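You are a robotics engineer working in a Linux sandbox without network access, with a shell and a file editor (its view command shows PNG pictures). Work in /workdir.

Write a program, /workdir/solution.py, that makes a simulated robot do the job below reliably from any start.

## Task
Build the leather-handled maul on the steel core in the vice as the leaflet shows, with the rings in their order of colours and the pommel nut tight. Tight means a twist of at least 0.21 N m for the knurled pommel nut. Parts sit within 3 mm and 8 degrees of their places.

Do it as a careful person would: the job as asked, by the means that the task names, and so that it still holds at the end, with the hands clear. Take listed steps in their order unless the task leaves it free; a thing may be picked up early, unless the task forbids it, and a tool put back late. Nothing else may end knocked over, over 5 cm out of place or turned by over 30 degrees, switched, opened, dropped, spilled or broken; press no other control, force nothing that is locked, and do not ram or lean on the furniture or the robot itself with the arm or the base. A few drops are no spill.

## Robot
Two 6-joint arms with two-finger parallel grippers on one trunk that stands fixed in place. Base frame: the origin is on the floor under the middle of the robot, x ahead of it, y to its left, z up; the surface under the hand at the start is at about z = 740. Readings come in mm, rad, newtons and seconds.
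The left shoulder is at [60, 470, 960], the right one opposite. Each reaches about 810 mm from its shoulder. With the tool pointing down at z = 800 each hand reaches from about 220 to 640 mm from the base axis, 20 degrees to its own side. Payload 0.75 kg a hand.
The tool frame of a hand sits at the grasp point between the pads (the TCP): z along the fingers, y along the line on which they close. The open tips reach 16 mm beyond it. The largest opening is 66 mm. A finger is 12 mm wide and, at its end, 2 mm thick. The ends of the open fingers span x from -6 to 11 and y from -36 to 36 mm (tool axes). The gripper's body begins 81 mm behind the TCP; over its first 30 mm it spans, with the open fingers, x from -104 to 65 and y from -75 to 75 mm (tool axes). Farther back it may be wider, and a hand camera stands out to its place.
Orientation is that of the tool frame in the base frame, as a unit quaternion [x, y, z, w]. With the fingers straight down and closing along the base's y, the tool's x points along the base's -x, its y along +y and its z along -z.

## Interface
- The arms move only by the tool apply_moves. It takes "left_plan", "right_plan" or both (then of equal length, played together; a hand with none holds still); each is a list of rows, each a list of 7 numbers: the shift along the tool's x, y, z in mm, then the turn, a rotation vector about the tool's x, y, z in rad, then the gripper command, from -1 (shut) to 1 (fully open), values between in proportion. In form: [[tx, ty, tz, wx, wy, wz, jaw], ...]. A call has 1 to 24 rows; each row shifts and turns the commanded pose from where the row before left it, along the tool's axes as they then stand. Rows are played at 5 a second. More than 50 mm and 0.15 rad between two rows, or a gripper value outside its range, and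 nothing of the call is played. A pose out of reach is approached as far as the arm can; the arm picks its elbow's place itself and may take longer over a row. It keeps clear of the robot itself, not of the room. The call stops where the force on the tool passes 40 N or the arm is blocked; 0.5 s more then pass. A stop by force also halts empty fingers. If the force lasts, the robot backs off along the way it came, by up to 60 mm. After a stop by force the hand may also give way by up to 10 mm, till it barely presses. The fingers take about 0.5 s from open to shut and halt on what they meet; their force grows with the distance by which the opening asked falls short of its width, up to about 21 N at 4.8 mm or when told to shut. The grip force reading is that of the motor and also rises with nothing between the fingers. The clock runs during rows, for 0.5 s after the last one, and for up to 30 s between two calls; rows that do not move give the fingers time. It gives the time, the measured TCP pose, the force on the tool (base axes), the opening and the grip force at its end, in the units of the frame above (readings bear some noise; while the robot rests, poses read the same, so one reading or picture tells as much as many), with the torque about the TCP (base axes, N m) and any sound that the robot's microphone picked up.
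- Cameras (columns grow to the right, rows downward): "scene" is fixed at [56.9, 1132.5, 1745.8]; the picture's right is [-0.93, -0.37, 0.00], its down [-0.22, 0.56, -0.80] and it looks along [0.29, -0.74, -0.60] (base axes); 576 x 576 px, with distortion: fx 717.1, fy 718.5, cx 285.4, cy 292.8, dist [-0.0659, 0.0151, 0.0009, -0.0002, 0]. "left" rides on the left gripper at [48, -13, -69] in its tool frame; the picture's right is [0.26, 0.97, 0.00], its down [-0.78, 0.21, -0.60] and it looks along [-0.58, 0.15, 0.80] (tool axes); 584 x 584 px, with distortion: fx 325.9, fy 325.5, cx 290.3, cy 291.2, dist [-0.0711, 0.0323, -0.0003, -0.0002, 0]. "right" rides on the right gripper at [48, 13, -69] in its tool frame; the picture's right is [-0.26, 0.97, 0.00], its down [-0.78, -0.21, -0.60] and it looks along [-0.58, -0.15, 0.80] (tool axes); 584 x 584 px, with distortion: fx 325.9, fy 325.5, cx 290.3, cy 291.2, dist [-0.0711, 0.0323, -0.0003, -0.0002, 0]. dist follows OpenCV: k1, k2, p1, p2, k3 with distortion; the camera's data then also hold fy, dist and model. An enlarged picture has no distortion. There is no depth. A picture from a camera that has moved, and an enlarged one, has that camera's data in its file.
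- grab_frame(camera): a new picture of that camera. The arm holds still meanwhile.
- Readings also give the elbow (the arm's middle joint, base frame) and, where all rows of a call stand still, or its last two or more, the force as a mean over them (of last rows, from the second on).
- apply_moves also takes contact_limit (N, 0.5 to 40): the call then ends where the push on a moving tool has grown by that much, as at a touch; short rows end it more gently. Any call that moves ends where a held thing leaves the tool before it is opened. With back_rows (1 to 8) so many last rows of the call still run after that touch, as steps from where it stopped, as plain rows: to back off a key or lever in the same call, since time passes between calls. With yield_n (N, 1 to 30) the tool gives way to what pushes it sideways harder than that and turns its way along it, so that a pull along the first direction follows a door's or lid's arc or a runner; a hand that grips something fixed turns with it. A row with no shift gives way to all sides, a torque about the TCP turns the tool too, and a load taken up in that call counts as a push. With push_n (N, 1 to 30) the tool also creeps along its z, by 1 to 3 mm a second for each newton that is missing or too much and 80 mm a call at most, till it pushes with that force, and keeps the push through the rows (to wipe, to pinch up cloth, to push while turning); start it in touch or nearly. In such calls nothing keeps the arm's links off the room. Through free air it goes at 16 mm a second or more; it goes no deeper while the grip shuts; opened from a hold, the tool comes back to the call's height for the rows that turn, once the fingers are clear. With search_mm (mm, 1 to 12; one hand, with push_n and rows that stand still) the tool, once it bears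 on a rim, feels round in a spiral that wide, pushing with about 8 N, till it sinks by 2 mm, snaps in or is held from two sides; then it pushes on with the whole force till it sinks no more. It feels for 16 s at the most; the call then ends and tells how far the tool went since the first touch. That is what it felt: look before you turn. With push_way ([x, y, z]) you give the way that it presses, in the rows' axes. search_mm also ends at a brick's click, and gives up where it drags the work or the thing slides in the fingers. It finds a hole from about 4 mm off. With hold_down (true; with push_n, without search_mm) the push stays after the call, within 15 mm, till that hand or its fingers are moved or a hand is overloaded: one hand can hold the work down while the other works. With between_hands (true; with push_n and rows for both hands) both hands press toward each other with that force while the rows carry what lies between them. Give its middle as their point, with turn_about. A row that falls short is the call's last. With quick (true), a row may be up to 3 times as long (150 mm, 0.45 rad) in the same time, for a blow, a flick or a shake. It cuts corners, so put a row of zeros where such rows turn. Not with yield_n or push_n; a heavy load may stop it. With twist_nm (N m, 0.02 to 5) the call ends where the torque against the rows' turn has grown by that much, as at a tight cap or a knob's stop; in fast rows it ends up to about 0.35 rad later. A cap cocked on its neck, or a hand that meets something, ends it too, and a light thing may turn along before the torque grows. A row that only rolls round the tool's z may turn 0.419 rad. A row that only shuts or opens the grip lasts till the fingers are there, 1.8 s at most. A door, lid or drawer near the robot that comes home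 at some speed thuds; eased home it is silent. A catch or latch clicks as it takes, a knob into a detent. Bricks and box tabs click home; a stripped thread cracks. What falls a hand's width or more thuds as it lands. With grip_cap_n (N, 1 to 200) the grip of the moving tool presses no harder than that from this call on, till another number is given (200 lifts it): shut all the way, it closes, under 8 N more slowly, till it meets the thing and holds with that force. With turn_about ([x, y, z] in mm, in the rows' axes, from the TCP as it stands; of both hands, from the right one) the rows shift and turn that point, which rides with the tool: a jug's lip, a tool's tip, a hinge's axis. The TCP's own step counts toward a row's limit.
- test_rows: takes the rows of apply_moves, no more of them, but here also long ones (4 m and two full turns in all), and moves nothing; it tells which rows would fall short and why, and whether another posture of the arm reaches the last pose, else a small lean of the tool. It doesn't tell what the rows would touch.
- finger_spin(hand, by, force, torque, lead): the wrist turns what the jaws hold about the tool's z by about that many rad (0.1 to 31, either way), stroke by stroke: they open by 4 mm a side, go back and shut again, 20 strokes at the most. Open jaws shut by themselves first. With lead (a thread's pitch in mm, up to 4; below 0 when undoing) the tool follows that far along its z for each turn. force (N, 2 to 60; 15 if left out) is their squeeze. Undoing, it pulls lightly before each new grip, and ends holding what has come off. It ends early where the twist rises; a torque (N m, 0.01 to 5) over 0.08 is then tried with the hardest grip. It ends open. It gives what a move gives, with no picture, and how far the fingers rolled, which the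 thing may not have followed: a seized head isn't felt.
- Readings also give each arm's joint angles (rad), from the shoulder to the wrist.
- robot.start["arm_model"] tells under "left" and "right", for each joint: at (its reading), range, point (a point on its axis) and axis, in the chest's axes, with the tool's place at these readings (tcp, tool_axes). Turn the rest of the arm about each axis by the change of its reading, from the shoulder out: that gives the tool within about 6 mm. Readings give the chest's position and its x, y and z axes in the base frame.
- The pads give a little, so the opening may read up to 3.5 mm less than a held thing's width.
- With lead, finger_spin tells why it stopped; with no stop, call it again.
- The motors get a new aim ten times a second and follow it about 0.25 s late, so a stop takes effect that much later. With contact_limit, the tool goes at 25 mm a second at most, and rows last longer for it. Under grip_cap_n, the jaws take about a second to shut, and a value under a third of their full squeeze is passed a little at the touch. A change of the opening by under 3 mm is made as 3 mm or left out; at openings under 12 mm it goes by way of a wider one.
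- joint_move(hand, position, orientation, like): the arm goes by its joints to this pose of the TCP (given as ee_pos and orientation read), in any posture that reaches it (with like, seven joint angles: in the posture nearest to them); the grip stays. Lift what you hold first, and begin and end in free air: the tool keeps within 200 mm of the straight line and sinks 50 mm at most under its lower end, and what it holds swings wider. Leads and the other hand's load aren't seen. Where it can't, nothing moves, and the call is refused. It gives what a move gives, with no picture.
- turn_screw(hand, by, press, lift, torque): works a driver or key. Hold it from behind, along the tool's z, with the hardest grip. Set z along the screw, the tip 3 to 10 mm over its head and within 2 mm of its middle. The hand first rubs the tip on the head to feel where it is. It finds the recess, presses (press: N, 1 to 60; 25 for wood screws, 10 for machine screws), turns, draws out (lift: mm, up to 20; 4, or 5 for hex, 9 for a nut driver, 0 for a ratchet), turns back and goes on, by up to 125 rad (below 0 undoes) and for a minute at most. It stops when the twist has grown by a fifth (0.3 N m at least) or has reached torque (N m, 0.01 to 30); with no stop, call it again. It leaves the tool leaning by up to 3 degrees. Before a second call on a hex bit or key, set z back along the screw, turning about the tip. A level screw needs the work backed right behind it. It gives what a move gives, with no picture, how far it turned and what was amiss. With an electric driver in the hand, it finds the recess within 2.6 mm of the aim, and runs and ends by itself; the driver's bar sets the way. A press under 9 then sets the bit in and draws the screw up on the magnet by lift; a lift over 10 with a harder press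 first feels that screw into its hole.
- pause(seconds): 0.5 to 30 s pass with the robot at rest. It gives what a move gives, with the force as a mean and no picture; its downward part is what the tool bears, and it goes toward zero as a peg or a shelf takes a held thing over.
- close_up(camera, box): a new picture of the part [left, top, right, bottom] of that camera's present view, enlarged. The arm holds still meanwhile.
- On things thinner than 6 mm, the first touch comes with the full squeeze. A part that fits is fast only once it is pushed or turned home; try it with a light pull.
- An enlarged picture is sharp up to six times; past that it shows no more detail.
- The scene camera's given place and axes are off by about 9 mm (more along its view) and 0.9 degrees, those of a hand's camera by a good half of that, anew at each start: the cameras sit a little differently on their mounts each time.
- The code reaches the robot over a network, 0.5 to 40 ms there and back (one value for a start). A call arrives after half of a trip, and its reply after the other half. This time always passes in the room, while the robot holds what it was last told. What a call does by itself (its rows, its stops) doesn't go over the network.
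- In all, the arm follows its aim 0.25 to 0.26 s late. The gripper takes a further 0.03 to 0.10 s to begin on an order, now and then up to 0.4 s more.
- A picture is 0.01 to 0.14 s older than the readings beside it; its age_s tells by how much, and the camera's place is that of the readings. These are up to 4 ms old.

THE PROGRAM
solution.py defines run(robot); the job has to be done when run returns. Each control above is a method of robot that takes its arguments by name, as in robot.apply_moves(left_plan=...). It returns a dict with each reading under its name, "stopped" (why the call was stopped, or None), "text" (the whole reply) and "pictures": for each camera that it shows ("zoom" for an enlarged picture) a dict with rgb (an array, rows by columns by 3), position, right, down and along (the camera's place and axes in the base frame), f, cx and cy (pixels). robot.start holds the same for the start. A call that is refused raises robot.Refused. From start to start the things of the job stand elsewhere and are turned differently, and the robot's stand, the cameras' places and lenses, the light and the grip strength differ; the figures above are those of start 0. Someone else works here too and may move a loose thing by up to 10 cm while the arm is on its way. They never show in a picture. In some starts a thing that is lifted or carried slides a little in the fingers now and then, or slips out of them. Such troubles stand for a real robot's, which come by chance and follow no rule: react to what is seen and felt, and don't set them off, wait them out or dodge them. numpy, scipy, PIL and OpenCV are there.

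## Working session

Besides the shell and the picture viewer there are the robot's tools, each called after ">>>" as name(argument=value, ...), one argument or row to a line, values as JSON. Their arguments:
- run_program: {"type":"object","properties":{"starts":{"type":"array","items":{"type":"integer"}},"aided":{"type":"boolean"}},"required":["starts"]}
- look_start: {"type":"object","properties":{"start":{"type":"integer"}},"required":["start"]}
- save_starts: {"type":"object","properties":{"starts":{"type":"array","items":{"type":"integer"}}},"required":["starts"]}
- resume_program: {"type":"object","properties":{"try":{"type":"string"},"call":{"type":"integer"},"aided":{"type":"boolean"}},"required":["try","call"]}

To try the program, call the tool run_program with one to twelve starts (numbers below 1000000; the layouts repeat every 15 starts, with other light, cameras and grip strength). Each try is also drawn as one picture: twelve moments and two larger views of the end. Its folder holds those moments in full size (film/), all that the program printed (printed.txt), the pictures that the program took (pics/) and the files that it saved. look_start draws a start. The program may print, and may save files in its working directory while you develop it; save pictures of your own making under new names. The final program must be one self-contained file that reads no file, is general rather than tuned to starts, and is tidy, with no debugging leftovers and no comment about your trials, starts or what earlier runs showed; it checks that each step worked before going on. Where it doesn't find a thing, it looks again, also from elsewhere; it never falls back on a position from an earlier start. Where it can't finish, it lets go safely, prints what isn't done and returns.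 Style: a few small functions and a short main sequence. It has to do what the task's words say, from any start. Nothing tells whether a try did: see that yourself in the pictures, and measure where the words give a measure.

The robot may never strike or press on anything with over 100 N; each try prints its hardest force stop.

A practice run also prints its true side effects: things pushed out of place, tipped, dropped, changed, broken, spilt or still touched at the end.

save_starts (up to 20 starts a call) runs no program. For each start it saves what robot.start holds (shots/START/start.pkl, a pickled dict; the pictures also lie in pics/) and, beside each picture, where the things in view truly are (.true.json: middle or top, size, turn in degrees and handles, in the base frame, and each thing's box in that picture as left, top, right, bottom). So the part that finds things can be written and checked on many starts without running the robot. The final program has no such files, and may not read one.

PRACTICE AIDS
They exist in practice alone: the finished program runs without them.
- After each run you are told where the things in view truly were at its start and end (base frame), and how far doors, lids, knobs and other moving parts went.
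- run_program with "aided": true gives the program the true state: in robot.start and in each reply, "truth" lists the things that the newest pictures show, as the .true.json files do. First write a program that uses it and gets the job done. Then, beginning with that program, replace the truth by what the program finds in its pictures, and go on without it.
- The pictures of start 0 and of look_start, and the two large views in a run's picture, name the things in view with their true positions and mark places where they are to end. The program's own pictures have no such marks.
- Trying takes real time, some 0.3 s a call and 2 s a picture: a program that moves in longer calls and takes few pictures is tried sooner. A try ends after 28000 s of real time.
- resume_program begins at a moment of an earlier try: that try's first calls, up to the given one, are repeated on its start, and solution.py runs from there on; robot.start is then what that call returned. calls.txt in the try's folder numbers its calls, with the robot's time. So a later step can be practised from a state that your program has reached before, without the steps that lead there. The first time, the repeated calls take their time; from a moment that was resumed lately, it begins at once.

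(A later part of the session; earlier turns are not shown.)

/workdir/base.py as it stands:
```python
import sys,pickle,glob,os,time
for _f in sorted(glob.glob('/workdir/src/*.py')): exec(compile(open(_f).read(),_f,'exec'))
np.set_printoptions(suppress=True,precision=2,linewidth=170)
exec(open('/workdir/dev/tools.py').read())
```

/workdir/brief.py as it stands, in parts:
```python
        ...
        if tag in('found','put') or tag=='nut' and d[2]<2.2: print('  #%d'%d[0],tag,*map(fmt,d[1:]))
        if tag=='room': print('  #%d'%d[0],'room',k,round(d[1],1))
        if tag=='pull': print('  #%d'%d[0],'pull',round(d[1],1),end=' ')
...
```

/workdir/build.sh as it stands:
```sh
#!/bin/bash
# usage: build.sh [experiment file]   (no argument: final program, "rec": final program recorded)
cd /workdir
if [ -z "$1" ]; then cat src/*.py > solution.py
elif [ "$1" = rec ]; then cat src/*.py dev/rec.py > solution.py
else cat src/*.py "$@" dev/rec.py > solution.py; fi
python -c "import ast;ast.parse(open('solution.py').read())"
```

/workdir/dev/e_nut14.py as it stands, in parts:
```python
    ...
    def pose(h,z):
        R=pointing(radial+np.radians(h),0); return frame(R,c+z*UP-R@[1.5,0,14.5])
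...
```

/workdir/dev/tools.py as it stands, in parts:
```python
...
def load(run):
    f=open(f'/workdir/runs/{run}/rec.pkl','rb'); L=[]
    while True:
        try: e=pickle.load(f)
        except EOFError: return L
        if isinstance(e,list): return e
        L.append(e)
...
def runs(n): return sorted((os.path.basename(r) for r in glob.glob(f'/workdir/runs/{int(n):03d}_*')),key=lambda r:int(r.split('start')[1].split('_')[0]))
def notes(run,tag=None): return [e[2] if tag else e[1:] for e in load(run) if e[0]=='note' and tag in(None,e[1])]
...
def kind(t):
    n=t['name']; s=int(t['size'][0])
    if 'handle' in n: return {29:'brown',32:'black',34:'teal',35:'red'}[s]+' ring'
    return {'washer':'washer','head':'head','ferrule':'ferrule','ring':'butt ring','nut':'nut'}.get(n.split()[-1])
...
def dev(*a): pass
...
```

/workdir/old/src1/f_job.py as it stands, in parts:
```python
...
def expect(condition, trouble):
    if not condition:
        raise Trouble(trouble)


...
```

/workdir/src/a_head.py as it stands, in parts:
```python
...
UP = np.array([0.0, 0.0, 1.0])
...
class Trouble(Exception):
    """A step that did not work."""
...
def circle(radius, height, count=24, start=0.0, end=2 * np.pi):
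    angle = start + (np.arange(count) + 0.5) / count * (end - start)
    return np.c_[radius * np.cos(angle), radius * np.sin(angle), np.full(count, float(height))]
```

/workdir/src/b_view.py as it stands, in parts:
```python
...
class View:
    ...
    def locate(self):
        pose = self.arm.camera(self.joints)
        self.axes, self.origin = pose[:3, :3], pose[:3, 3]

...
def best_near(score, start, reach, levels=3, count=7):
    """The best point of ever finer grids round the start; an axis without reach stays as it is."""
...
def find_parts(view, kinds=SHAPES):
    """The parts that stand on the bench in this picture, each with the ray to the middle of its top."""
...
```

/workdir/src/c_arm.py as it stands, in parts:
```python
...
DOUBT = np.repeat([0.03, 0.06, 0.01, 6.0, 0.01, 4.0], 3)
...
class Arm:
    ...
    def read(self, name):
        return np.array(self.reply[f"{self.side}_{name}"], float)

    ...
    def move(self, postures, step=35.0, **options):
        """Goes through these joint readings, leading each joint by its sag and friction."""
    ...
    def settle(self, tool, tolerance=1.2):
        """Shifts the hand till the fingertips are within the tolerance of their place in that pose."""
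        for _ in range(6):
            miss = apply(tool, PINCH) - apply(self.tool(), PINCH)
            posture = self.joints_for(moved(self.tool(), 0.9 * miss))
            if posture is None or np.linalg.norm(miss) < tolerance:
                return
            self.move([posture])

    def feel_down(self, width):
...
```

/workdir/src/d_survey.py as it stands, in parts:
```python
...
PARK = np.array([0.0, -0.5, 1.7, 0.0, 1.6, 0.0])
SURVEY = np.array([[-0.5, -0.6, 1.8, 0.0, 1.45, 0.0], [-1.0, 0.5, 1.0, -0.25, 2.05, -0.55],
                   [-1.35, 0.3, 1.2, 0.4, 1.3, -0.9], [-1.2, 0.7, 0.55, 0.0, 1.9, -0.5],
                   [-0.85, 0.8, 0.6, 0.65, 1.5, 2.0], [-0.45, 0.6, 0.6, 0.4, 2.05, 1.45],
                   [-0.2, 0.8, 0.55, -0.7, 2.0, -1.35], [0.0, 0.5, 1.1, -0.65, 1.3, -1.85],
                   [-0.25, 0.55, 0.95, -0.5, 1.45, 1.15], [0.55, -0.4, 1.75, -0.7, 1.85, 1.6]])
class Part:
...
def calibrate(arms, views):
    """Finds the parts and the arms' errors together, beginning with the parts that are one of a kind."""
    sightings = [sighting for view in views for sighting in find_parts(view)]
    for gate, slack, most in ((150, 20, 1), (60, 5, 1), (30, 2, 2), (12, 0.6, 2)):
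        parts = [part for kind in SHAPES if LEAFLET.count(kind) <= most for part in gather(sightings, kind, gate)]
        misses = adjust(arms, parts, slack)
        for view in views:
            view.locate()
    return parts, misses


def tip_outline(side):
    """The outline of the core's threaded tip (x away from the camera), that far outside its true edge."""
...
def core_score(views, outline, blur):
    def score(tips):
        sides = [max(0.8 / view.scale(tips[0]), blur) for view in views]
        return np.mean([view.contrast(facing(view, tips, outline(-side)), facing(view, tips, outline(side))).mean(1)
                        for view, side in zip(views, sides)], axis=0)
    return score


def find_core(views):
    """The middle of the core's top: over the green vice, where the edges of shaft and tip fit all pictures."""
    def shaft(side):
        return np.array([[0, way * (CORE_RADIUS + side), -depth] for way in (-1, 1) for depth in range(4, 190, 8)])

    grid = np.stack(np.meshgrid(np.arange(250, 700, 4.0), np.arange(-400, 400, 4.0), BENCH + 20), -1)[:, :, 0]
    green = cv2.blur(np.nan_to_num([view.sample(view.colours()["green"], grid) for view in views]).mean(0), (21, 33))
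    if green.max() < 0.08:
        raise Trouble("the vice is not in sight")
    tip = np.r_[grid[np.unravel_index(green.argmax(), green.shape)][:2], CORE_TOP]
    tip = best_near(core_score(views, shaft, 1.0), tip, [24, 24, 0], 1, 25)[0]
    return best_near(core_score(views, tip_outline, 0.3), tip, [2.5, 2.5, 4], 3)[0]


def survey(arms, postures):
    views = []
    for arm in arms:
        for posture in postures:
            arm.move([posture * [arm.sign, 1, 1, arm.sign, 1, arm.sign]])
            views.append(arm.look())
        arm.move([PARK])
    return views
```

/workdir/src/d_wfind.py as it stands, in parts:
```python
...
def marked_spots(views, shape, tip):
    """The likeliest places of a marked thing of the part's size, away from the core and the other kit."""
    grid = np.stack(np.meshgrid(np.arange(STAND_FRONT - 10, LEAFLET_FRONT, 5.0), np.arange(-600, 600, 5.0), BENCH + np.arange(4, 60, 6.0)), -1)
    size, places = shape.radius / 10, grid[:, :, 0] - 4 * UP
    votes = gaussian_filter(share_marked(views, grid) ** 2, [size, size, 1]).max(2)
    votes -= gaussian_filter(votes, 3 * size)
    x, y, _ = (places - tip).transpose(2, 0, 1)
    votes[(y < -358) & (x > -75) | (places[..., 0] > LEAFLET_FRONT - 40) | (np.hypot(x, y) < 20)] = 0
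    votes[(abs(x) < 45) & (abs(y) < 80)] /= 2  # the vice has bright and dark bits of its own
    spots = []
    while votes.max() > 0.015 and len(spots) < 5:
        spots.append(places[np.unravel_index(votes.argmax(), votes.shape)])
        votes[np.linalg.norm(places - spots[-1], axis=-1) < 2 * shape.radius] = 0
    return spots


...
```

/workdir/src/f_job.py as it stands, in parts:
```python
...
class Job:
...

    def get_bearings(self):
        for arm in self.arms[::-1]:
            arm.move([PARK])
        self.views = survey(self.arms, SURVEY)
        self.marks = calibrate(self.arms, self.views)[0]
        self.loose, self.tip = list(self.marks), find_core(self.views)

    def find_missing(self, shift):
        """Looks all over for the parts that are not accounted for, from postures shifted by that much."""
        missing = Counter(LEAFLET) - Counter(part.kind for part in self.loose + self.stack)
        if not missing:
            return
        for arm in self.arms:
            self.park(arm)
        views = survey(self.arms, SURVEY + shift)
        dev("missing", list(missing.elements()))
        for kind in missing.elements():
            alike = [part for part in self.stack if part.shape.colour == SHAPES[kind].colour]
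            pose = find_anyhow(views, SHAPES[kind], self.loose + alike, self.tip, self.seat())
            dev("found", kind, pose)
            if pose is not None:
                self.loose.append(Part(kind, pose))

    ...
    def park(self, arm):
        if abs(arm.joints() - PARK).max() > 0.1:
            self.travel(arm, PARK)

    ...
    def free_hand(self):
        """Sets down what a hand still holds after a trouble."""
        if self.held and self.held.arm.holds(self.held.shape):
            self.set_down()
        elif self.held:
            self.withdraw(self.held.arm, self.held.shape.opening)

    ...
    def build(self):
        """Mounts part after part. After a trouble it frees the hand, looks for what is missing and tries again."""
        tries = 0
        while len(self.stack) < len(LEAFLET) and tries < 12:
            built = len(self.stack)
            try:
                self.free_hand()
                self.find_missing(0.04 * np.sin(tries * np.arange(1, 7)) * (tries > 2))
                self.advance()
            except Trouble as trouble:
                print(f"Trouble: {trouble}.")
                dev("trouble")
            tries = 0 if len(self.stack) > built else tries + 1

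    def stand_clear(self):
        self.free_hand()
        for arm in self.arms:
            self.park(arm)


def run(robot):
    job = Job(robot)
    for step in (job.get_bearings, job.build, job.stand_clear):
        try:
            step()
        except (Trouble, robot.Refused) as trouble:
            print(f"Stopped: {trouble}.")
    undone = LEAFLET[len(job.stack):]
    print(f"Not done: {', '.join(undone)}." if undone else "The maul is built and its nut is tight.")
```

```bash
cd /workdir && python - <<'E'
p='src/d_wfind.py'; s=open(p).read()
s=s.replace("""    votes[(abs(x) < 45) & (abs(y) < 80)] /= 2  # the vice has bright and dark bits of its own
""","""    on_vice = (abs(x) < 45) & (abs(y) < 70)
    votes[on_vice] /= 2  # the vice has bright and dark bits of its own
    places[on_vice] += 12 * UP
""")
open(p,'w').write(s)

p='src/c_arm.py'; s=open(p).read()
s=s.replace("""            if posture is None or np.linalg.norm(miss) < tolerance:
                return
            self.move([posture])
""","""            if posture is None or np.linalg.norm(miss) < tolerance or not self.move([posture]):
                return
            if np.linalg.norm(self.read("ft_force")) > 25:
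                return
""")
s=s.replace('''"""Shifts the hand till the fingertips are within the tolerance of their place in that pose."""''','''"""Shifts the hand till the fingertips are within the tolerance of their place in that pose, or meet something."""''')
open(p,'w').write(s)

p='src/d_survey.py'; s=open(p).read()
s=s.replace('''    """Finds the parts and the arms' errors together, beginning with the parts that are one of a kind."""
    sightings = [sighting for view in views for sighting in find_parts(view)]
''','''    """Finds the parts and the arms' errors together, beginning with the parts that are one of a kind."""
    sightings = [sighting for view in views for sighting in find_parts(view)]
    expect(len({sighting.kind for sighting in sightings}) > 5, "too few of the parts are in sight")
''')
s=s.replace('''            view.locate()
    return parts, misses
''','''            view.locate()
    dev("cal", len(parts), len(misses), np.median(misses), np.percentile(misses, 90))
    expect(np.median(misses) < 1.5, "the pictures do not agree")
    return parts
''')
s=s.replace('''    if green.max() < 0.08:
        raise Trouble("the vice is not in sight")
''','''    expect(green.max() > 0.08, "the vice is not in sight")
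''')
s=s.replace('''def survey(arms, postures):
    views = []
    for arm in arms:
        for posture in postures:
''','''def survey(arms, variant):
    """Pictures of the whole bench from both hands. Each variant has postures of its own."""
    views = []
    for arm in arms:
        for posture in SURVEY + 0.04 * np.sin(variant * np.arange(1, 7)):
''')
open(p,'w').write(s)

p='src/f_job.py'; s=open(p).read()
s=s.replace('''    def get_bearings(self):
        for arm in self.arms[::-1]:
            arm.move([PARK])
        self.views = survey(self.arms, SURVEY)
        self.marks = calibrate(self.arms, self.views)[0]
        self.loose, self.tip = list(self.marks), find_core(self.views)

    def find_missing(self, shift):
        """Looks all over for the parts that are not accounted for, from postures shifted by that much."""
''','''    def get_bearings(self, variant):
        """Finds the parts and the core, and with them how far the arms' readings are off."""
        for arm in self.arms[::-1]:
            arm.move([PARK])
            arm.errors = np.zeros(len(DOUBT))
        self.views = survey(self.arms, variant)
        self.marks = calibrate(self.arms, self.views)
        self.loose, self.tip = list(self.marks), find_core(self.views)

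    def find_missing(self, variant):
        """Looks all over for the parts that are not accounted for."""
''')
s=s.replace("views = survey(self.arms, SURVEY + shift)","views = survey(self.arms, variant)")
s=s.replace('''                self.free_hand()
                self.find_missing(0.04 * np.sin(tries * np.arange(1, 7)) * (tries > 2))
''','''                if self.tip is None:
                    self.get_bearings(tries)
                self.free_hand()
                self.find_missing(max(0, tries - 2))
''')
s=s.replace('''    def stand_clear(self):
        self.free_hand()
        for arm in self.arms:
            self.park(arm)
''','''    def stand_clear(self):
        self.free_hand()
        for arm in self.arms:
            self.park(arm)
''')
s=s.replace("for step in (job.get_bearings, job.build, job.stand_clear):","for step in (job.build, job.stand_clear):")
open(p,'w').write(s)
E
cat dev/tools.py; cat show.py; grep -n "calibrate(" *.py dev/*.py | cut -c1-120
```

```text
from mont import montage
from cores import things
class R0: start=pickle.load(open('/workdir/shots/0/start.pkl','rb'))
def unpack(r):
    r=dict(r); r['pictures']={k:{**p,'rgb':cv2.imdecode(p['rgb'],1)} for k,p in r['pictures'].items()}; return r
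def load(run):
    f=open(f'/workdir/runs/{run}/rec.pkl','rb'); L=[]
    while True:
        try: e=pickle.load(f)
        except EOFError: return L
        if isinstance(e,list): return e
        L.append(e)
def P_(k,p): return Part(k,p if np.ndim(p)==2 else upright(p))
def runs(n): return sorted((os.path.basename(r) for r in glob.glob(f'/workdir/runs/{int(n):03d}_*')),key=lambda r:int(r.split('start')[1].split('_')[0]))
def notes(run,tag=None): return [e[2] if tag else e[1:] for e in load(run) if e[0]=='note' and tag in(None,e[1])]
def views(run,first=0,last=10**9):
    L=[e for e in load(run) if e[0]!='note']
    class R:
        start=unpack(L[0][2])
        def grab_frame(**k): return unpack(cur)
        close_up=grab_frame
    arms={s:Arm(R,s) for s in('left','right')}; V=[]
    for i,(n,k,cur) in enumerate(L):
        if 'clock' in cur:
            for a in arms.values(): a.reply=cur
        if n in('grab_frame','close_up') and k['camera']!='scene' and first<=i<=last:
            v=arms[k['camera']].look(k.get('box')); v.call=i; v.truth=cur.get('truth'); v.reply=arms[k['camera']].reply; V.append(v)
    return list(arms.values()),V
def calibrated(run,**k):
    A,V=views(run,**k); E,P=pickle.load(open(f'/workdir/runs/{run}/cal.pkl','rb'))[:2]
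    for a,e in zip(A,E): a.errors=e
    for v in V: v.locate()
    return A,V,[P_(*p) for p in P]
def kind(t):
    n=t['name']; s=int(t['size'][0])
    if 'handle' in n: return {29:'brown',32:'black',34:'teal',35:'red'}[s]+' ring'
    return {'washer':'washer','head':'head','ferrule':'ferrule','ring':'butt ring','nut':'nut'}.get(n.split()[-1])
def align(P,Q):
    a,b=P.mean(0),Q.mean(0); z=((P-a)@[1,1j]).conj()@((Q-b)@[1,1j]); r=z/abs(z)
    f=lambda X:(lambda w:np.c_[w.real,w.imag]+b)(((np.atleast_2d(X)-a)@[1,1j])*r)
    return f,np.degrees(np.angle(r)),b-a
def bgr(v): return np.ascontiguousarray(v.rgb[...,::-1].astype(np.uint8))
def crop(v,P,half,size=200,pts=None):
    u=v.pixels(P); k=size/(2*half); M=np.array([[k,0,size/2-k*u[0]],[0,k,size/2-k*u[1]]]); im=cv2.warpAffine(bgr(v),M,(size,size),flags=cv2.INTER_CUBIC if k>1 else cv2.INTER_LINEAR)
    if pts is not None:
        for w in (v.pixels(pts)-u)*k+size/2: cv2.circle(im,(int(w[0]*16),int(w[1]*16)),10,(0,255,0),-1,cv2.LINE_AA,4)
    return im
def trace(run,side,first=0,last=10**9):
    L=[e for e in load(run) if e[0]!='note']
    class R: start=unpack(L[0][2])
    a=Arm(R,side); c0=a.joints()+lead(a.joints(),0); T=chain(c0)[2]; q0=a.joints()
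    for i,(n,k,r) in enumerate(L):
        if n=='apply_moves' and side+'_plan' in k:
            for row in k[side+'_plan']: T=T@frame(turn(row[3:6]),row[:3])
            a.reply=r; q=a.joints(); c=solve(T)
            if r['stopped']: T=a.read_pose()
            if first<=i<=last: print(i,len(k[side+'_plan']),'dc',((c-c0)*1e3).round().astype(int),'dq',((q-q0)*1e3).round().astype(int),'lag',((c-q)*1e3).round().astype(int),'F',a.read('ft_force').round())
            c0,q0=c,q
    print(q)
def job_from(run,call=10**9):
    st=[s for s in notes(run,'state') if s[0]<=call][-1][1]
    class R: start=unpack(load(run)[0][2])
    J=Job(R); J.tip=st[2]; J.loose=[P_(*p) for p in st[1]]; J.stack=[P_(*p) for p in st[3]]
    for a,e in zip(J.arms,st[0]): a.errors=e
    return J
def dev(*a): pass
def culprit(arm,postures,opening,points):
    _,wr,tl=arm.frames(np.array(postures)); finger=FINGER_BOXES+np.tile([0,opening/2,0],2); best=(99,)
    for name,poses,boxes in(('finger',tl,np.r_[finger,finger[:,[0,4,2,3,1,5]]*np.tile([1,-1,1],2)]),('body',tl,BODY_BOXES),('fore',wr,FOREARM_BOXES)):
        l=apply(np.linalg.inv(poses),points)[:,:,None]; d=np.maximum(boxes[:,:3]-l,l-boxes[:,3:]).max(3); i=np.unravel_index(d.argmin(),d.shape)
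        best=min(best,(round(d.min()),name,int(i[2]),int(i[0]),points[i[1]].round().tolist()))
    return best
from base import *
def fmt(x):
    if isinstance(x,(str,bool,np.bool_)) or x is None: return str(x)
    if isinstance(x,list): return ','.join(map(str,x))
    if isinstance(x,np.ndarray): return str(np.round(x,1).tolist()).replace(' ','') if x.ndim==1 else fmt(x[:3,3])+'t%.0f'%np.degrees(np.arccos(np.clip(x[2,2],-1,1)))
    return '%.1f'%x
if __name__=='__main__':
  for r in runs(sys.argv[1]):
    if len(sys.argv)>2 and sys.argv[2]!='-' and not r.endswith('start'+sys.argv[2]): continue
    a,b=(int(sys.argv[3]),int(sys.argv[4])) if len(sys.argv)>3 else (0,10**9)
    print('==',r); line=''
    for tag,d in notes(r):
        if tag in('state','truth') or not a<=d[0]<=b: continue
        if tag in('sight','missing'): print(line); line='#%d'%d[0]
        line+=' |'+tag+(' #%d'%d[0] if tag in('trouble','room') else '')+' '+' '.join(fmt(x) for x in d[1:])
    print(line)
solution.py:542:def calibrate(arms, views):
solution.py:858:        self.marks = calibrate(self.arms, self.views)[0]
tba.py:3:    A,V=views(run); byc={v.call:v for v in V}; P,m=calibrate(A,V[:20]); tip=find_core(V[:20]); E0=[a.errors.cop
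tcal.py:5:    A,V=views(run); V=V[:20]; parts,m=calibrate(A,V); T=things(s%15)
dev/e_photo.py:9:    parts,m=calibrate(arms,survey(arms)); print(np.percentile(m,[50,90]))
dev/e_pp.py:13:    V=survey(arms); P,m=calibrate(arms,V); tip=find_core(V); print(np.percentile(m,[50,90]).round(2),f(ti
```

```bash
cd /workdir && cat > t1.py <<'E'
from base import *
for r in runs(sys.argv[1]):
    A,V=views(r,last=60); V=[v for v in V][:20]
    calibrate.__globals__['dev']=lambda tag,*d:print(r,np.round(d,2),end=' ')
    t0=time.time(); P=calibrate(A,V); tip=find_core(V)
    sc=core_score(V,tip_outline,0.3)(np.r_[[tip],tip+circle(9,0,12)])
    print(tip.round(1),'%.2f'%(sc[0]/np.median(sc[1:])),'%.0fs'%(time.time()-t0),flush=True)
E
python t1.py 40 > /tmp/a.txt 2>&1 & python t1.py 39; wait; cat /tmp/a.txt
```

```text
039_start0 [ 12.   150.     0.28   0.57] [462.7 127.7 989. ] 1.61 8s
039_start1 [ 12.   149.     0.16   0.3 ] [464.9 169.1 989. ] 1.84 8s
039_start5 [ 12.   142.     0.2    0.46] [467.9 -32.8 990.3] 1.67 8s
039_start14 [ 12.   158.     0.16   0.33] [ 464.6 -131.   988.9] 1.69 7s
040_start4 [ 12.   126.     0.18   0.37] [ 467.4 -124.5  988.9] 1.78 7s
040_start7 [ 12.   158.     0.16   0.32] [ 468.5 -131.9  988.6] 1.60 8s
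040_start10 [ 12.   158.     0.15   0.4 ] [ 460.6 -128.8  989.4] 1.74 8s
040_start11 [ 12.   139.     0.22   0.4 ] [ 463.9 -134.7  989.3] 1.66 8s
040_start12 [ 12.   134.     0.19   0.57] [464.6 166.2 989.1] 1.72 8s
040_start14 [ 12.   158.     0.16   0.4 ] [ 464.6 -131.4  989.1] 1.70 7s
```

```bash
cd /workdir && python - <<'E'
p='src/d_survey.py'; s=open(p).read()
s=s.replace('''    return best_near(core_score(views, tip_outline, 0.3), tip, [2.5, 2.5, 4], 3)[0]
''','''    score = core_score(views, tip_outline, 0.3)
    tip, fit = best_near(score, tip, [2.5, 2.5, 4], 3)
    dev("core", tip, fit / np.median(score(tip + circle(9, 0, 12))))
    expect(fit > 1.25 * np.median(score(tip + circle(9, 0, 12))), "the core is not in sight")
    return tip
''')
s=s.replace("np.median(misses) < 1.5","np.median(misses) < 1.0")
open(p,'w').write(s)
p='src/f_job.py'; s=open(p).read()
s=s.replace('''    def stand_clear(self):
        self.free_hand()
''','''    def stand_clear(self):
        expect(self.tip is not None, "the work was not found")
        self.free_hand()
''')
open(p,'w').write(s)
p='brief.py'; s=open(p).read()
s=s.replace("        if tag=='room':","        if tag=='cal' and (d[1]<12 or d[3]>0.35) or tag=='core' and d[2]<1.55: print('  #%d'%d[0],tag,*map(fmt,d[1:]))\n        if tag=='room':")
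open(p,'w').write(s)
E
./build.sh rec
```

```text
(no output)
```

>>> run_program(
  starts=[17,18,21,23,24,28],
  aided=true,
)

```text
start 17: the program ran to its end; ended at 1223 s after 513 calls; force stops 0; side effects: none; picture: runs/042_start17/film.png
truly, at the start (base frame, mm): wide brass washer middle [374.0, 196.0, 744.0], turned -49.0 degrees; maul head middle [599.0, 220.0, 775.0], turned -80.0 degrees; tapered brass ferrule middle [307.0, 35.0, 748.0], turned -175.0 degrees; leather handle ring middle [249.0, -60.0, 747.0], turned -172.0 degrees; leather handle ring middle [570.0, 1.0, 747.0], turned -176.0 degrees; leather handle ring middle [626.0, 32.0, 747.0], turned -44.0 degrees; leather handle ring middle [466.0, -98.0, 747.0], turned -119.0 degrees; leather handle ring middle [293.0, 257.0, 747.0], turned 118.0 degrees; leather handle ring middle [321.0, -116.0, 747.0], turned -144.0 degrees; leather handle ring middle [466.0, 129.0, 747.0], turned -170.0 degrees; steel butt ring middle [565.0, -89.0, 745.0], turned 105.0 degrees; knurled pommel nut middle [384.0, -3.0, 751.0], turned -81.0 degrees
truly, at the end (base frame, mm): wide brass washer middle [465.0, 20.0, 778.0], turned -61.0 degrees; maul head middle [465.0, 20.0, 818.0], turned -156.0 degrees; tapered brass ferrule middle [465.0, 20.0, 861.0], turned -117.0 degrees; leather handle ring middle [465.0, 20.0, 876.0], turned -144.0 degrees; leather handle ring middle [465.0, 20.0, 945.0], turned 163.0 degrees; leather handle ring middle [465.0, 20.0, 932.0], turned -52.0 degrees; leather handle ring middle [465.0, 20.0, 918.0], turned -157.0 degrees; leather handle ring middle [465.0, 20.0, 904.0], turned 148.0 degrees; leather handle ring middle [465.0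, 20.0, 890.0], turned -124.0 degrees; leather handle ring middle [465.0, 20.0, 959.0], turned -152.0 degrees; steel butt ring middle [465.0, 20.0, 971.0], turned 122.0 degrees; knurled pommel nut middle [465.0, 20.0, 988.0], turned -142.0 degrees
The maul is built and its nut is tight.

start 18: the program ran to its end; ended at 1211 s after 529 calls; force stops 0; side effects: none; picture: runs/042_start18/film.png
truly, at the start (base frame, mm): wide brass washer middle [347.0, 32.0, 744.0], turned 55.0 degrees; maul head middle [548.0, 182.0, 775.0], turned 135.0 degrees; tapered brass ferrule middle [449.0, -244.0, 748.0], turned 171.0 degrees; leather handle ring middle [392.0, -294.0, 747.0], turned -6.0 degrees; leather handle ring middle [341.0, -157.0, 747.0], turned -4.0 degrees; leather handle ring middle [585.0, -89.0, 747.0], turned -150.0 degrees; leather handle ring middle [521.0, -212.0, 747.0], turned 104.0 degrees; leather handle ring middle [467.0, 171.0, 747.0], turned 106.0 degrees; leather handle ring middle [540.0, -288.0, 747.0], turned -36.0 degrees; leather handle ring middle [479.0, 62.0, 747.0], turned 94.0 degrees; steel butt ring middle [434.0, -146.0, 745.0], turned -120.0 degrees; knurled pommel nut middle [550.0, 14.0, 751.0], turned 153.0 degrees
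truly, at the end (base frame, mm): wide brass washer middle [465.0, -30.0, 778.0], turned 44.0 degrees; maul head middle [465.0, -30.0, 818.0], turned 118.0 degrees; tapered brass ferrule middle [465.0, -30.0, 861.0], turned 142.0 degrees; leather handle ring middle [465.0, -30.0, 959.0], turned 43.0 degrees; leather handle ring middle [465.0, -30.0, 890.0], turned 11.0 degrees; leather handle ring middle [465.0, -30.0, 904.0], turned -141.0 degrees; leather handle ring middle [465.0, -30.0, 918.0], turned 129.0 degrees; leather handle ring middle [465.0, -30.0, 932.0], turned 72.0 degrees; leather handle ring middle [465.0, -30.0, 946.0], turned -4.0 degrees; leather handle ring middle [465.0, -30.0, 876.0], turned 125.0 degrees; steel butt ring middle [465.0, -30.0, 971.0], turned -143.0 degrees; knurled pommel nut middle [465.0, -30.0, 988.0], turned 131.0 degrees
Trouble: the nut cannot go on the core as it is held.
The maul is built and its nut is tight.

start 21: the program ran to its end; ended at 1812 s after 812 calls; force stops 0; side effects: none; picture: runs/042_start21/film.png
truly, at the start (base frame, mm): wide brass washer middle [502.0, 198.0, 744.0], turned -154.0 degrees; maul head middle [534.0, 77.0, 775.0], turned 142.0 degrees; tapered brass ferrule middle [420.0, -192.0, 748.0], turned -96.0 degrees; leather handle ring middle [454.0, -260.0, 747.0], turned -37.0 degrees; leather handle ring middle [364.0, 97.0, 747.0], turned -129.0 degrees; leather handle ring middle [431.0, 89.0, 747.0], turned 91.0 degrees; leather handle ring middle [499.0, -170.0, 747.0], turned 21.0 degrees; leather handle ring middle [368.0, 318.0, 747.0], turned 7.0 degrees; leather handle ring middle [379.0, -2.0, 747.0], turned 161.0 degrees; leather handle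 ring middle [424.0, 351.0, 747.0], turned -164.0 degrees; steel butt ring middle [591.0, -133.0, 745.0], turned -136.0 degrees; knurled pommel nut middle [571.0, -55.0, 751.0], turned 62.0 degrees
truly, at the end (base frame, mm): wide brass washer middle [465.0, -30.0, 778.0], turned 142.0 degrees; maul head middle [465.0, -30.0, 818.0], turned 129.0 degrees; tapered brass ferrule middle [465.0, -30.0, 861.0], turned -26.0 degrees; leather handle ring middle [465.0, -30.0, 959.0], turned -12.0 degrees; leather handle ring middle [465.0, -30.0, 890.0], turned -141.0 degrees; leather handle ring middle [465.0, -30.0, 932.0], turned 56.0 degrees; leather handle ring middle [465.0, -30.0, 918.0], turned 34.0 degrees; leather handle ring middle [465.0, -30.0, 904.0], turned 22.0 degrees; leather handle ring middle [465.0, -30.0, 945.0], turned 170.0 degrees; leather handle ring middle [465.0, -30.0, 876.0], turned 143.0 degrees; steel butt ring middle [465.0, -30.0, 971.0], turned -117.0 degrees; knurled pommel nut middle [465.0, -30.0, 988.0], turned -14.0 degrees
Trouble: the nut is not tight.
Trouble: no nut is in sight.
Trouble: no nut is in sight.
The maul is built and its nut is tight.

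start 23: the program ran to its end; ended at 1284 s after 596 calls; force stops 0; side effects: none; picture: runs/042_start23/film.png
truly, at the start (base frame, mm): wide brass washer middle [351.0, -47.0, 744.0], turned 121.0 degrees; maul head middle [472.0, 270.0, 775.0], turned 83.0 degrees; tapered brass ferrule middle [555.0, 77.0, 748.0], turned -17.0 degrees; leather handle ring middle [322.0, -240.0, 747.0], turned 65.0 degrees; leather handle ring middle [521.0, -138.0, 747.0], turned 106.0 degrees; leather handle ring middle [676.0, -196.0, 747.0], turned 65.0 degrees; leather handle ring middle [428.0, 141.0, 747.0], turned 150.0 degrees; leather handle ring middle [566.0, 391.0, 747.0], turned 125.0 degrees; leather handle ring middle [511.0, -257.0, 747.0], turned -75.0 degrees; leather handle ring middle [321.0, 55.0, 747.0], turned -42.0 degrees; steel butt ring middle [373.0, -155.0, 745.0], turned -177.0 degrees; knurled pommel nut middle [467.0, -107.0, 751.0], turned 105.0 degrees
truly, at the end (base frame, mm): wide brass washer middle [465.0, 20.0, 778.0], turned 172.0 degrees; maul head middle [465.0, 20.0, 818.0], turned 55.0 degrees; tapered brass ferrule middle [465.0, 20.0, 861.0], turned 5.0 degrees; leather handle ring middle [465.0, 20.0, 876.0], turned 43.0 degrees; leather handle ring middle [465.0, 20.0, 946.0], turned 86.0 degrees; leather handle ring middle [466.0, 20.0, 904.0], turned 95.0 degrees; leather handle ring middle [465.0, 20.0, 918.0], turned 175.0 degrees; leather handle ring middle [465.0, 20.0, 932.0], turned -60.0 degrees; leather handle ring middle [465.0, 20.0, 890.0], turned -22.0 degrees; leather handle ring middle [465.0, 20.0, 959.0], turned -29.0 degrees; steel butt ring middle [465.0, 20.0, 971.0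], turned 157.0 degrees; knurled pommel nut middle [465.0, 20.0, 988.0], turned 44.0 degrees
Trouble: the left hand stopped in row 8 (left hand): the held thing left the tool; the commanded pose is now the measured one.
The maul is built and its nut is tight.

start 24: the program ran to its end; ended at 1199 s after 503 calls; force stops 0; side effects: none; picture: runs/042_start24/film.png
truly, at the start (base frame, mm): wide brass washer middle [344.0, 124.0, 744.0], turned 22.0 degrees; maul head middle [564.0, 264.0, 775.0], turned -110.0 degrees; tapered brass ferrule middle [256.0, -50.0, 748.0], turned -32.0 degrees; leather handle ring middle [425.0, -129.0, 747.0], turned 6.0 degrees; leather handle ring middle [389.0, -56.0, 747.0], turned -176.0 degrees; leather handle ring middle [535.0, 185.0, 747.0], turned -21.0 degrees; leather handle ring middle [329.0, 55.0, 747.0], turned -80.0 degrees; leather handle ring middle [546.0, -30.0, 747.0], turned 110.0 degrees; leather handle ring middle [632.0, -31.0, 747.0], turned -83.0 degrees; leather handle ring middle [251.0, 274.0, 747.0], turned 92.0 degrees; steel butt ring middle [574.0, 49.0, 745.0], turned -138.0 degrees; knurled pommel nut middle [504.0, -172.0, 751.0], turned -52.0 degrees
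truly, at the end (base frame, mm): wide brass washer middle [465.0, 20.0, 778.0], turned 16.0 degrees; maul head middle [465.0, 20.0, 818.0], turned -138.0 degrees; tapered brass ferrule middle [465.0, 20.0, 861.0], turned 50.0 degrees; leather handle ring middle [465.0, 20.0, 876.0], turned 22.0 degrees; leather handle ring middle [465.0, 20.0, 890.0], turned 172.0 degrees; leather handle ring middle [465.0, 20.0, 904.0], turned -71.0 degrees; leather handle ring middle [465.0, 20.0, 918.0], turned -114.0 degrees; leather handle ring middle [465.0, 20.0, 932.0], turned 96.0 degrees; leather handle ring middle [465.0, 20.0, 946.0], turned -73.0 degrees; leather handle ring middle [465.0, 20.0, 959.0], turned 146.0 degrees; steel butt ring middle [465.0, 20.0, 971.0], turned -123.0 degrees; knurled pommel nut middle [465.0, 20.0, 988.0], turned -104.0 degrees
The maul is built and its nut is tight.

start 28: the program ran to its end; ended at 1490 s after 657 calls; force stops 0; side effects: none; picture: runs/042_start28/film.png
truly, at the start (base frame, mm): wide brass washer middle [407.0, 106.0, 744.0], turned 49.0 degrees; maul head middle [533.0, 259.0, 775.0], turned 114.0 degrees; tapered brass ferrule middle [553.0, 55.0, 748.0], turned -20.0 degrees; leather handle ring middle [575.0, -112.0, 747.0], turned 107.0 degrees; leather handle ring middle [315.0, -80.0, 747.0], turned -2.0 degrees; leather handle ring middle [376.0, 201.0, 747.0], turned 82.0 degrees; leather handle ring middle [376.0, 12.0, 747.0], turned -56.0 degrees; leather handle ring middle [547.0, 161.0, 747.0], turned 157.0 degrees; leather handle ring middle [252.0, -187.0, 747.0], turned -37.0 degrees; leather handle ring middle [427.0, 235.0, 747.0], turned 93.0 degrees; steel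 butt ring middle [515.0, -318.0, 745.0], turned 13.0 degrees; knurled pommel nut middle [461.0, -158.0, 751.0], turned -103.0 degrees
truly, at the end (base frame, mm): wide brass washer middle [465.0, -30.0, 778.0], turned -46.0 degrees; maul head middle [465.0, -30.0, 818.0], turned 87.0 degrees; tapered brass ferrule middle [465.0, -30.0, 861.0], turned -14.0 degrees; leather handle ring middle [465.0, -30.0, 959.0], turned 127.0 degrees; leather handle ring middle [465.0, -30.0, 890.0], turned 55.0 degrees; leather handle ring middle [465.0, -30.0, 932.0], turned 87.0 degrees; leather handle ring middle [465.0, -30.0, 918.0], turned -34.0 degrees; leather handle ring middle [465.0, -30.0, 904.0], turned 112.0 degrees; leather handle ring middle [465.0, -30.0, 945.0], turned -38.0 degrees; leather handle ring middle [465.0, -30.0, 876.0], turned 117.0 degrees; steel butt ring middle [465.0, -30.0, 971.0], turned 4.0 degrees; knurled pommel nut middle [465.0, -30.0, 988.0], turned 165.0 degrees
Trouble: the left hand stopped in row 7 (left hand): the held thing left the tool; the commanded pose is now the measured one.
Trouble: the right hand stopped in row 13 (right hand): the held thing left the tool; the commanded pose is now the measured one.
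Trouble: the butt ring did not come up.
The maul is built and its nut is tight.
```

```bash
cd /workdir && python brief.py 42 | cut -c1-220
```

```text
== 042_start17 lifts 12
  #94 end head 8.4 
  #146 grasp brown ring [-2.6  0.2  0.9] 13deg 2.4
  #147 room brown ring 0.8
  #350 pull 0.2   turns 28 total 6.0 ['1.57', '1.56', '1.57', '1.16*', '0.11*', '0.13*']
== 042_start18 lifts 13
  #48 core [468.8,-30.0,990.0] 1.5
  #92 grasp head [-4.8  0.1 -0. ] 6deg 3.4
  #318 grasp butt ring [-0.6 -0.2 -0.4] 9deg 1.9
  #336 grasp nut [-3.5 -0.1 -2.2] 15deg 2.3
  #336 TROUBLE nut  0 None
  #341 grasp nut [2.3 0.1 3. ] -14deg 2.2
  #344 put 2.7 [330.3,49.0,740.9] 0.5
  #371 pull 0.1   turns 24 total 6.1 ['1.74', '1.75', '1.74', '1.26*', '0.21*', '0.21*']
== 042_start21 lifts 12
  #304 sight nut [ 0.2 -0.8] 1.8
  #321 pull 0.4   #564 TROUBLE nut 603.4s after grip [ 462.  -52. 1076.] None
     moved: []
     moved: []
  #615 found nut None
  #615 TROUBLE nut  0 None
     moved: []
  #665 found nut None
  #665 TROUBLE nut  0 None
     moved: []
  #715 found nut [465.7,-37.2,976.1]t0
  turns 67 total 11.7 ['0.26*', '0.59', '1.91', '0.27*', '0.26*', '0.27*']
== 042_start23 lifts 13
  #72 grasp washer [-0.7 -0.   0.2] 7deg 2.6
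  #157 grasp black ring [-1.5 -0.   0.3] 7deg 2.6
  #232 TROUBLE teal ring 5.8s after grip [ 542.  374. 1061.] stopped in row 8 (left hand): the held thing left the tool; the comman
     moved: [('teal ring', [633, 322, 747], 180)]
     moved: [('teal ring', [633, 322, 747], 180)]
  #285 found teal ring [632.6,324.7,740.0]t0
  #407 pull 0.0   turns 28 total 6.1 ['1.66', '1.55*', '0.58', '0.06*', '0.08*', '0.08*']
== 042_start24 lifts 12
  #158 grasp black ring [-2.   0.1  1. ] 7deg 2.6
  #322 pull 0.2   turns 28 total 6.2 ['1.56', '1.53*', '0.59', '0.53*', '0.05*', '0.03*']
== 042_start28 lifts 15
  #64 grasp washer [ 3.8  0.2 -2.1] 1deg 2.7
  #127 TROUBLE brown ring 5.5s after grip [ 415.  270. 1013.] stopped in row 7 (left hand): the held thing left the tool; the comman
     moved: [('brown ring', [415, 276, 747], 0)]
     moved: [('brown ring', [415, 276, 747], 0)]
  #180 found brown ring [414.9,269.8,740.0]t0
  #202 grasp brown ring [-1.9 -0.   0.7] 7deg 2.4
  #223 grasp black ring [-1.7  0.   0.5] 7deg 2.4
  #303 TROUBLE black ring 7.2s after grip [ 328. -188. 1060.] stopped in row 13 (right hand): the held thing left the tool; the comm
     moved: [('black ring', [290, -213, 747], 0)]
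     moved: [('black ring', [290, -213, 747], 0)]
  #356 found black ring [284.6,-218.0,740.0]t0
  #415 TROUBLE butt ring 1.3s after grip [ 516. -326.  782.] stopped in row 6 (right hand): the held thing left the tool; the comma
     moved: [('butt ring', [512, -320, 745], 0)]
     moved: [('butt ring', [512, -320, 745], 0)]
  #468 found butt ring [505.9,-327.9,740.0]t0
  #508 in nut [-1.2  7.4 -6.1]
  #510 pull 0.1   turns 23 total 6.2 ['1.91', '1.92', '1.90', '0.26*', '0.25*', '0.25*']
```

```bash
cd /workdir && cat nutend.py; python - <<'E'
from base import *
r='042_start21'; LL=load(r); L=[e for e in LL if e[0]!='note']
for d in notes(r,'turn'):
    i=d[0]; rep=L[i-1][2]; s='left' if 'left_plan' in L[i-1][1] else 'right'
    print(i,s[0],'%.2f'%d[1],int(d[2]),'%.1f'%d[3],'gap %.1f grip %.0f'%(rep[s+'_finger_gap'],rep[s+'_grip_force']),np.round(rep[s+'_moment'],2),np.round(rep[s+'_ft_force']),str(rep['stopped'])[:12])
E
```

```text
from base import *
for n in sys.argv[1:]:
  for r in runs(n):
    L=[e for e in load(r) if e[0]!='note']; T=notes(r,'turn')
    if not T: continue
    out=[]
    for d in T[-7:]:
        n_,k,rep=L[d[0]-1]; s='left' if 'left_plan' in k else 'right'; pre=L[d[0]-2][2]; post=L[d[0]][2]
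        out.append('%.2f%s(%.2f %.2f %.2f)'%(d[1],'*' if d[2] else '',pre[s+'_moment'][2],rep[s+'_moment'][2],post[s+'_moment'][2]))
    print(r,s[0],'g%.0f gap%.1f'%(rep[s+'_grip_force'],rep[s+'_finger_gap']),*out)
334 r 1.91 0 984.6 gap 29.3 grip 19 [ 0.18 -0.03  0.12] [-1. -4.  0.] None
339 r 1.91 0 984.1 gap 29.5 grip 20 [-0.05  0.    0.11] [-4. -7. -0.] None
343 r 1.92 0 983.6 gap 28.8 grip 20 [0.25 0.02 0.06] [-5. -6.  0.] None
347 r 1.91 0 983.2 gap 29.5 grip 20 [ 0.16 -0.05  0.04] [-4. -7. -0.] None
352 r 1.92 0 982.7 gap 29.5 grip 20 [-0.06  0.07  0.02] [1. 1. 2.] None
357 r 1.92 0 982.3 gap 28.8 grip 20 [0.22 0.03 0.08] [-3. -6.  0.] None
361 r 1.92 0 981.8 gap 29.5 grip 20 [ 0.02 -0.02  0.08] [-3. -5. -0.] None
365 r 1.91 0 981.4 gap 29.5 grip 20 [-0.08  0.02  0.06] [-3. -6. -1.] None
369 r 1.92 0 980.9 gap 28.8 grip 20 [ 0.13 -0.06  0.07] [-5. -8.  0.] None
379 r 1.92 0 980.4 gap 28.8 grip 20 [ 0.17 -0.09  0.06] [-2. -5.  0.] None
383 r 1.91 0 980.0 gap 29.5 grip 20 [ 0.12 -0.07  0.12] [-2. -6. -0.] None
387 r 1.92 0 979.5 gap 29.4 grip 20 [0.14 0.04 0.09] [-4. -8. -0.] None
391 r 1.91 0 979.1 gap 28.8 grip 20 [-0.03  0.03  0.09] [-2. -6. -0.] None
395 r 1.92 0 978.6 gap 29.5 grip 20 [0.07 0.01 0.06] [-6. -9.  0.] None
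399 r 1.92 0 978.2 gap 29.5 grip 20 [ 0.16 -0.01  0.06] [-3. -7.  1.] None
404 r 1.92 0 977.7 gap 28.8 grip 20 [ 0.12 -0.01  0.1 ] [-6. -9. -0.] None
408 r 1.92 0 977.2 gap 29.3 grip 20 [ 0.15 -0.04  0.07] [-4. -7. -1.] None
412 r 1.92 0 976.8 gap 29.5 grip 20 [-0.08  0.    0.07] [-4. -7.  0.] None
416 r 1.92 0 976.3 gap 28.8 grip 20 [ 0.15 -0.01  0.09] [ -6. -10.   0.] None
420 r 1.91 0 976.3 gap 29.5 grip 20 [0.04 0.04 0.26] [-4. -6.  0.] None
424 r 1.91 0 976.3 gap 29.5 grip 20 [ 0.04 -0.03  0.29] [-4. -7. -0.] None
428 r 1.91 0 976.3 gap 29.5 grip 20 [ 0.05 -0.04  0.26] [-3. -7.  0.] None
434 r 1.92 0 976.3 gap 29.5 grip 20 [0.04 0.02 0.25] [-4. -8. -0.] None
438 r 1.91 0 976.3 gap 29.5 grip 20 [0.04 0.02 0.25] [-4. -8. -0.] None
442 r 1.91 0 976.3 gap 29.5 grip 20 [0.05 0.   0.27] [-2. -6.  0.] None
446 r 0.25 1 976.3 gap 29.1 grip 20 [-0.02 -0.01 -0.04] [-2. -1. -2.] stopped in r
451 r 0.59 0 976.3 gap 29.4 grip 19 [0.01 0.25 0.06] [5. 5. 0.] None
455 r 1.91 0 976.3 gap 29.5 grip 20 [-0.01  0.02  0.23] [-2. -4. -1.] None
459 r 0.26 1 976.3 gap 29.3 grip 20 [ 0.02 -0.11  0.  ] [-2. -3. -3.] stopped in r
464 r 0.59 0 976.3 gap 29.4 grip 19 [0.09 0.02 0.07] [ 5.  5. -0.] None
470 r 1.91 0 976.3 gap 29.5 grip 20 [0.05 0.03 0.24] [-2. -6. -0.] None
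474 r 0.28 1 976.3 gap 29.3 grip 20 [-0.02 -0.05 -0.04] [-3. -2. -3.] stopped in r
479 r 0.25 1 976.3 gap 29.1 grip 20 [-0.01  0.03  0.01] [-2. -1. -0.] stopped in r
484 r 0.60 0 976.3 gap 29.3 grip 20 [0.01 0.21 0.06] [ 5.  4. -1.] None
488 r 0.26 1 976.3 gap 29.3 grip 20 [ 0.01 -0.04  0.01] [-1. -2. -2.] stopped in r
494 r 0.59 0 976.3 gap 29.3 grip 19 [0.03 0.07 0.08] [ 5.  4. -0.] None
498 r 0.25 1 976.3 gap 29.1 grip 20 [ 0.03 -0.08 -0.02] [-3. -2. -3.] stopped in r
503 r 0.25 1 976.3 gap 29.0 grip 20 [ 0.07 -0.02 -0.01] [-3. -2.  0.] stopped in r
508 r 0.60 0 976.3 gap 29.4 grip 20 [0.04 0.11 0.08] [5. 4. 0.] None
513 r 1.91 0 976.3 gap 29.5 grip 20 [0.04 0.02 0.23] [-4. -8.  1.] None
522 r 1.91 0 976.3 gap 29.4 grip 20 [0.08 0.01 0.21] [-4. -7. -0.] None
526 r 0.28 1 976.3 gap 29.3 grip 20 [0.03 0.   0.  ] [-3. -2. -4.] stopped in r
531 r 0.60 0 976.3 gap 29.3 grip 20 [0.11 0.07 0.08] [ 4.  3. -0.] None
535 r 0.26 1 976.3 gap 29.1 grip 20 [ 0.02 -0.02  0.01] [-3. -2. -2.] stopped in r
540 r 0.25 1 976.3 gap 29.0 grip 20 [ 0.   -0.01  0.  ] [-2. -0.  0.] stopped in r
545 r 0.59 0 976.3 gap 29.4 grip 19 [0.03 0.17 0.04] [ 6.  5. -0.] None
549 r 1.92 0 976.3 gap 29.4 grip 20 [ 0.09 -0.02  0.23] [-4. -7.  0.] None
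553 r 0.26 1 976.3 gap 29.3 grip 20 [ 0.06  0.07 -0.04] [-3. -2. -3.] stopped in r
558 r 0.60 0 976.3 gap 29.4 grip 19 [-0.03  0.18  0.08] [6. 4. 1.] None
562 r 0.28 1 976.3 gap 29.3 grip 20 [ 0.   -0.02  0.  ] [-3. -1. -2.] stopped in r
724 r 0.28 1 976.3 gap 29.3 grip 20 [ 0.01  0.02 -0.02] [-4. -2. -1.] stopped in r
730 r 0.60 0 976.3 gap 29.3 grip 20 [0.03 0.16 0.07] [ 6.  6. -0.] None
740 r 0.26 1 976.3 gap 29.1 grip 20 [ 0.   -0.05 -0.04] [-2. -2. -1.] stopped in r
745 r 0.59 0 976.3 gap 29.4 grip 20 [0.03 0.19 0.08] [6. 4. 2.] None
750 r 0.27 1 976.3 gap 29.1 grip 20 [ 0.04 -0.04  0.  ] [-2. -2.  1.] stopped in r
755 r 0.59 0 976.3 gap 29.4 grip 20 [0.03 0.13 0.1 ] [5. 4. 0.] None
759 r 0.26 1 976.3 gap 29.3 grip 20 [ 0.02 -0.09 -0.04] [-3. -2. -3.] stopped in r
764 r 0.59 0 976.3 gap 29.4 grip 19 [0.02 0.17 0.12] [5. 4. 0.] None
768 r 0.28 1 976.3 gap 29.3 grip 20 [ 0.04 -0.06 -0.01] [-4. -2. -3.] stopped in r
773 r 0.26 1 976.3 gap 29.1 grip 20 [ 0.05 -0.01  0.01] [-3. -2.  0.] stopped in r
778 r 0.59 0 976.3 gap 29.4 grip 20 [-0.01  0.09  0.11] [5. 4. 0.] None
782 r 0.26 1 976.3 gap 29.1 grip 20 [ 0.05 -0.01 -0.03] [-2. -2. -5.] stopped in r
787 r 0.59 0 976.3 gap 29.4 grip 20 [-0.04  0.17  0.11] [4. 5. 0.] None
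794 r 1.91 0 976.3 gap 29.4 grip 20 [0.07 0.04 0.28] [-3. -7. -0.] None
798 r 0.27 1 976.3 gap 29.3 grip 20 [ 0.03 -0.07 -0.04] [-2. -2. -4.] stopped in r
803 r 0.26 1 976.3 gap 29.0 grip 20 [ 0.03 -0.01  0.04] [-2. -1.  0.] stopped in r
808 r 0.27 1 976.3 gap 29.1 grip 20 [ 0.06 -0.02  0.05] [-3. -2.  0.] stopped in r
```

```bash
cd /workdir && ls dev old; grep -l -i "resume\|cal.pkl" dev/* | head; python - <<'E'
from base import *
r='042_start21'
for d in notes(r,'truth'): print(d[0],[(t['centre'],t.get('yaw'),t) for t in d[1] if kind(t)=='nut'][:1] if d[0]<570 else [(t['centre'],t.get('yaw')) for t in d[1] if kind(t)=='nut'])
L=[e for e in load(r) if e[0]!='note']
print({str(e[2].get('sound')) for e in L}, L[420][2].keys()); print(L[445][2]['text'][:1200])
E
```

```text
dev:
e1.py
e_drop.py
e_mess.py
e_nut1.py
e_nut10.py
e_nut11.py
e_nut12.py
e_nut13.py
e_nut14.py
e_nut2.py
e_nut3.py
e_nut4.py
e_nut5.py
e_nut6.py
e_nut7.py
e_nut8.py
e_nut9.py
e_photo.py
e_pp.py
e_rest.py
e_survey.py
helpers.py
rec.py
tools.py

old:
src1
dev/e_photo.py
dev/e_pp.py
dev/rec.py
dev/tools.py
566 [([465.0, -30.0, 988.0], -13.0, {'name': 'knurled pommel nut', 'centre': [465.0, -30.0, 988.0], 'size': [30.0, 30.0, 23.0], 'yaw': -13.0, 'tilt': 0, 'foot_top_z': [976.0, 999.0]})]
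615 [([465.0, -30.0, 988.0], -13.0)]
617 [([465.0, -30.0, 988.0], -13.0)]
665 [([465.0, -30.0, 988.0], -13.0)]
667 [([465.0, -30.0, 988.0], -13.0)]
715 [([465.0, -30.0, 988.0], -13.0)]
{'None'} dict_keys(['stopped', 'text', 'clock', 'left_ee_pos', 'left_orientation', 'left_ft_force', 'left_mean force', 'left_moment', 'left_finger_gap', 'left_grip_force', 'left_joint angles', 'left_elbow', 'right_ee_pos', 'right_orientation', 'right_ft_force', 'right_mean force', 'right_moment', 'right_finger_gap', 'right_grip_force', 'right_joint angles', 'right_elbow', "right joints allow a turn about the tool's z of", 'chest position', 'chest axes', 'truth', 'pictures'])
clock: 1107.7
left_ee_pos: [256.9, 469.0, 1149.9]
left_orientation: [0.003, 0.985, -0.002, 0.174]
left_ft_force: [-0.8, 0.1, 0.5]
left_moment: [0.01, -0.01, -0.01]
left_finger_gap: 46.2
left_grip_force: 0.1
left_joint angles: [0.0, -0.709, 0.0, 1.901, 0.005, 1.6, -0.003]
left_elbow: [-90.1, 470.0, 1225.9]
right_ee_pos: [464.3, -32.1, 1011.7]
right_orientation: [-0.665, 0.695, 0.187, 0.199]
right_ft_force: [-1.6, -1.3, -2.5]
right_moment: [-0.02, -0.01, -0.04]
right_finger_gap: 29.1
right_grip_force: 20.1
right_joint angles: [0.696, 0.606, 0.0, 0.935, 0.421, 1.232, -0.899]
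right_elbow: [229.1, -329.0, 1173.0]
right joints allow a turn about the tool's z of: [3.84, -2.094]
chest position: [0.2, 0.1, 960.1]
chest axes: [[1.0, 0.0, -0.0001], [0.0, 1.0, -0.0001], [0.0001, 0.0001, 1.0]]
stopped in row 4 (right hand): the torque grew by the amount asked; the commanded pose is now the measured one
```

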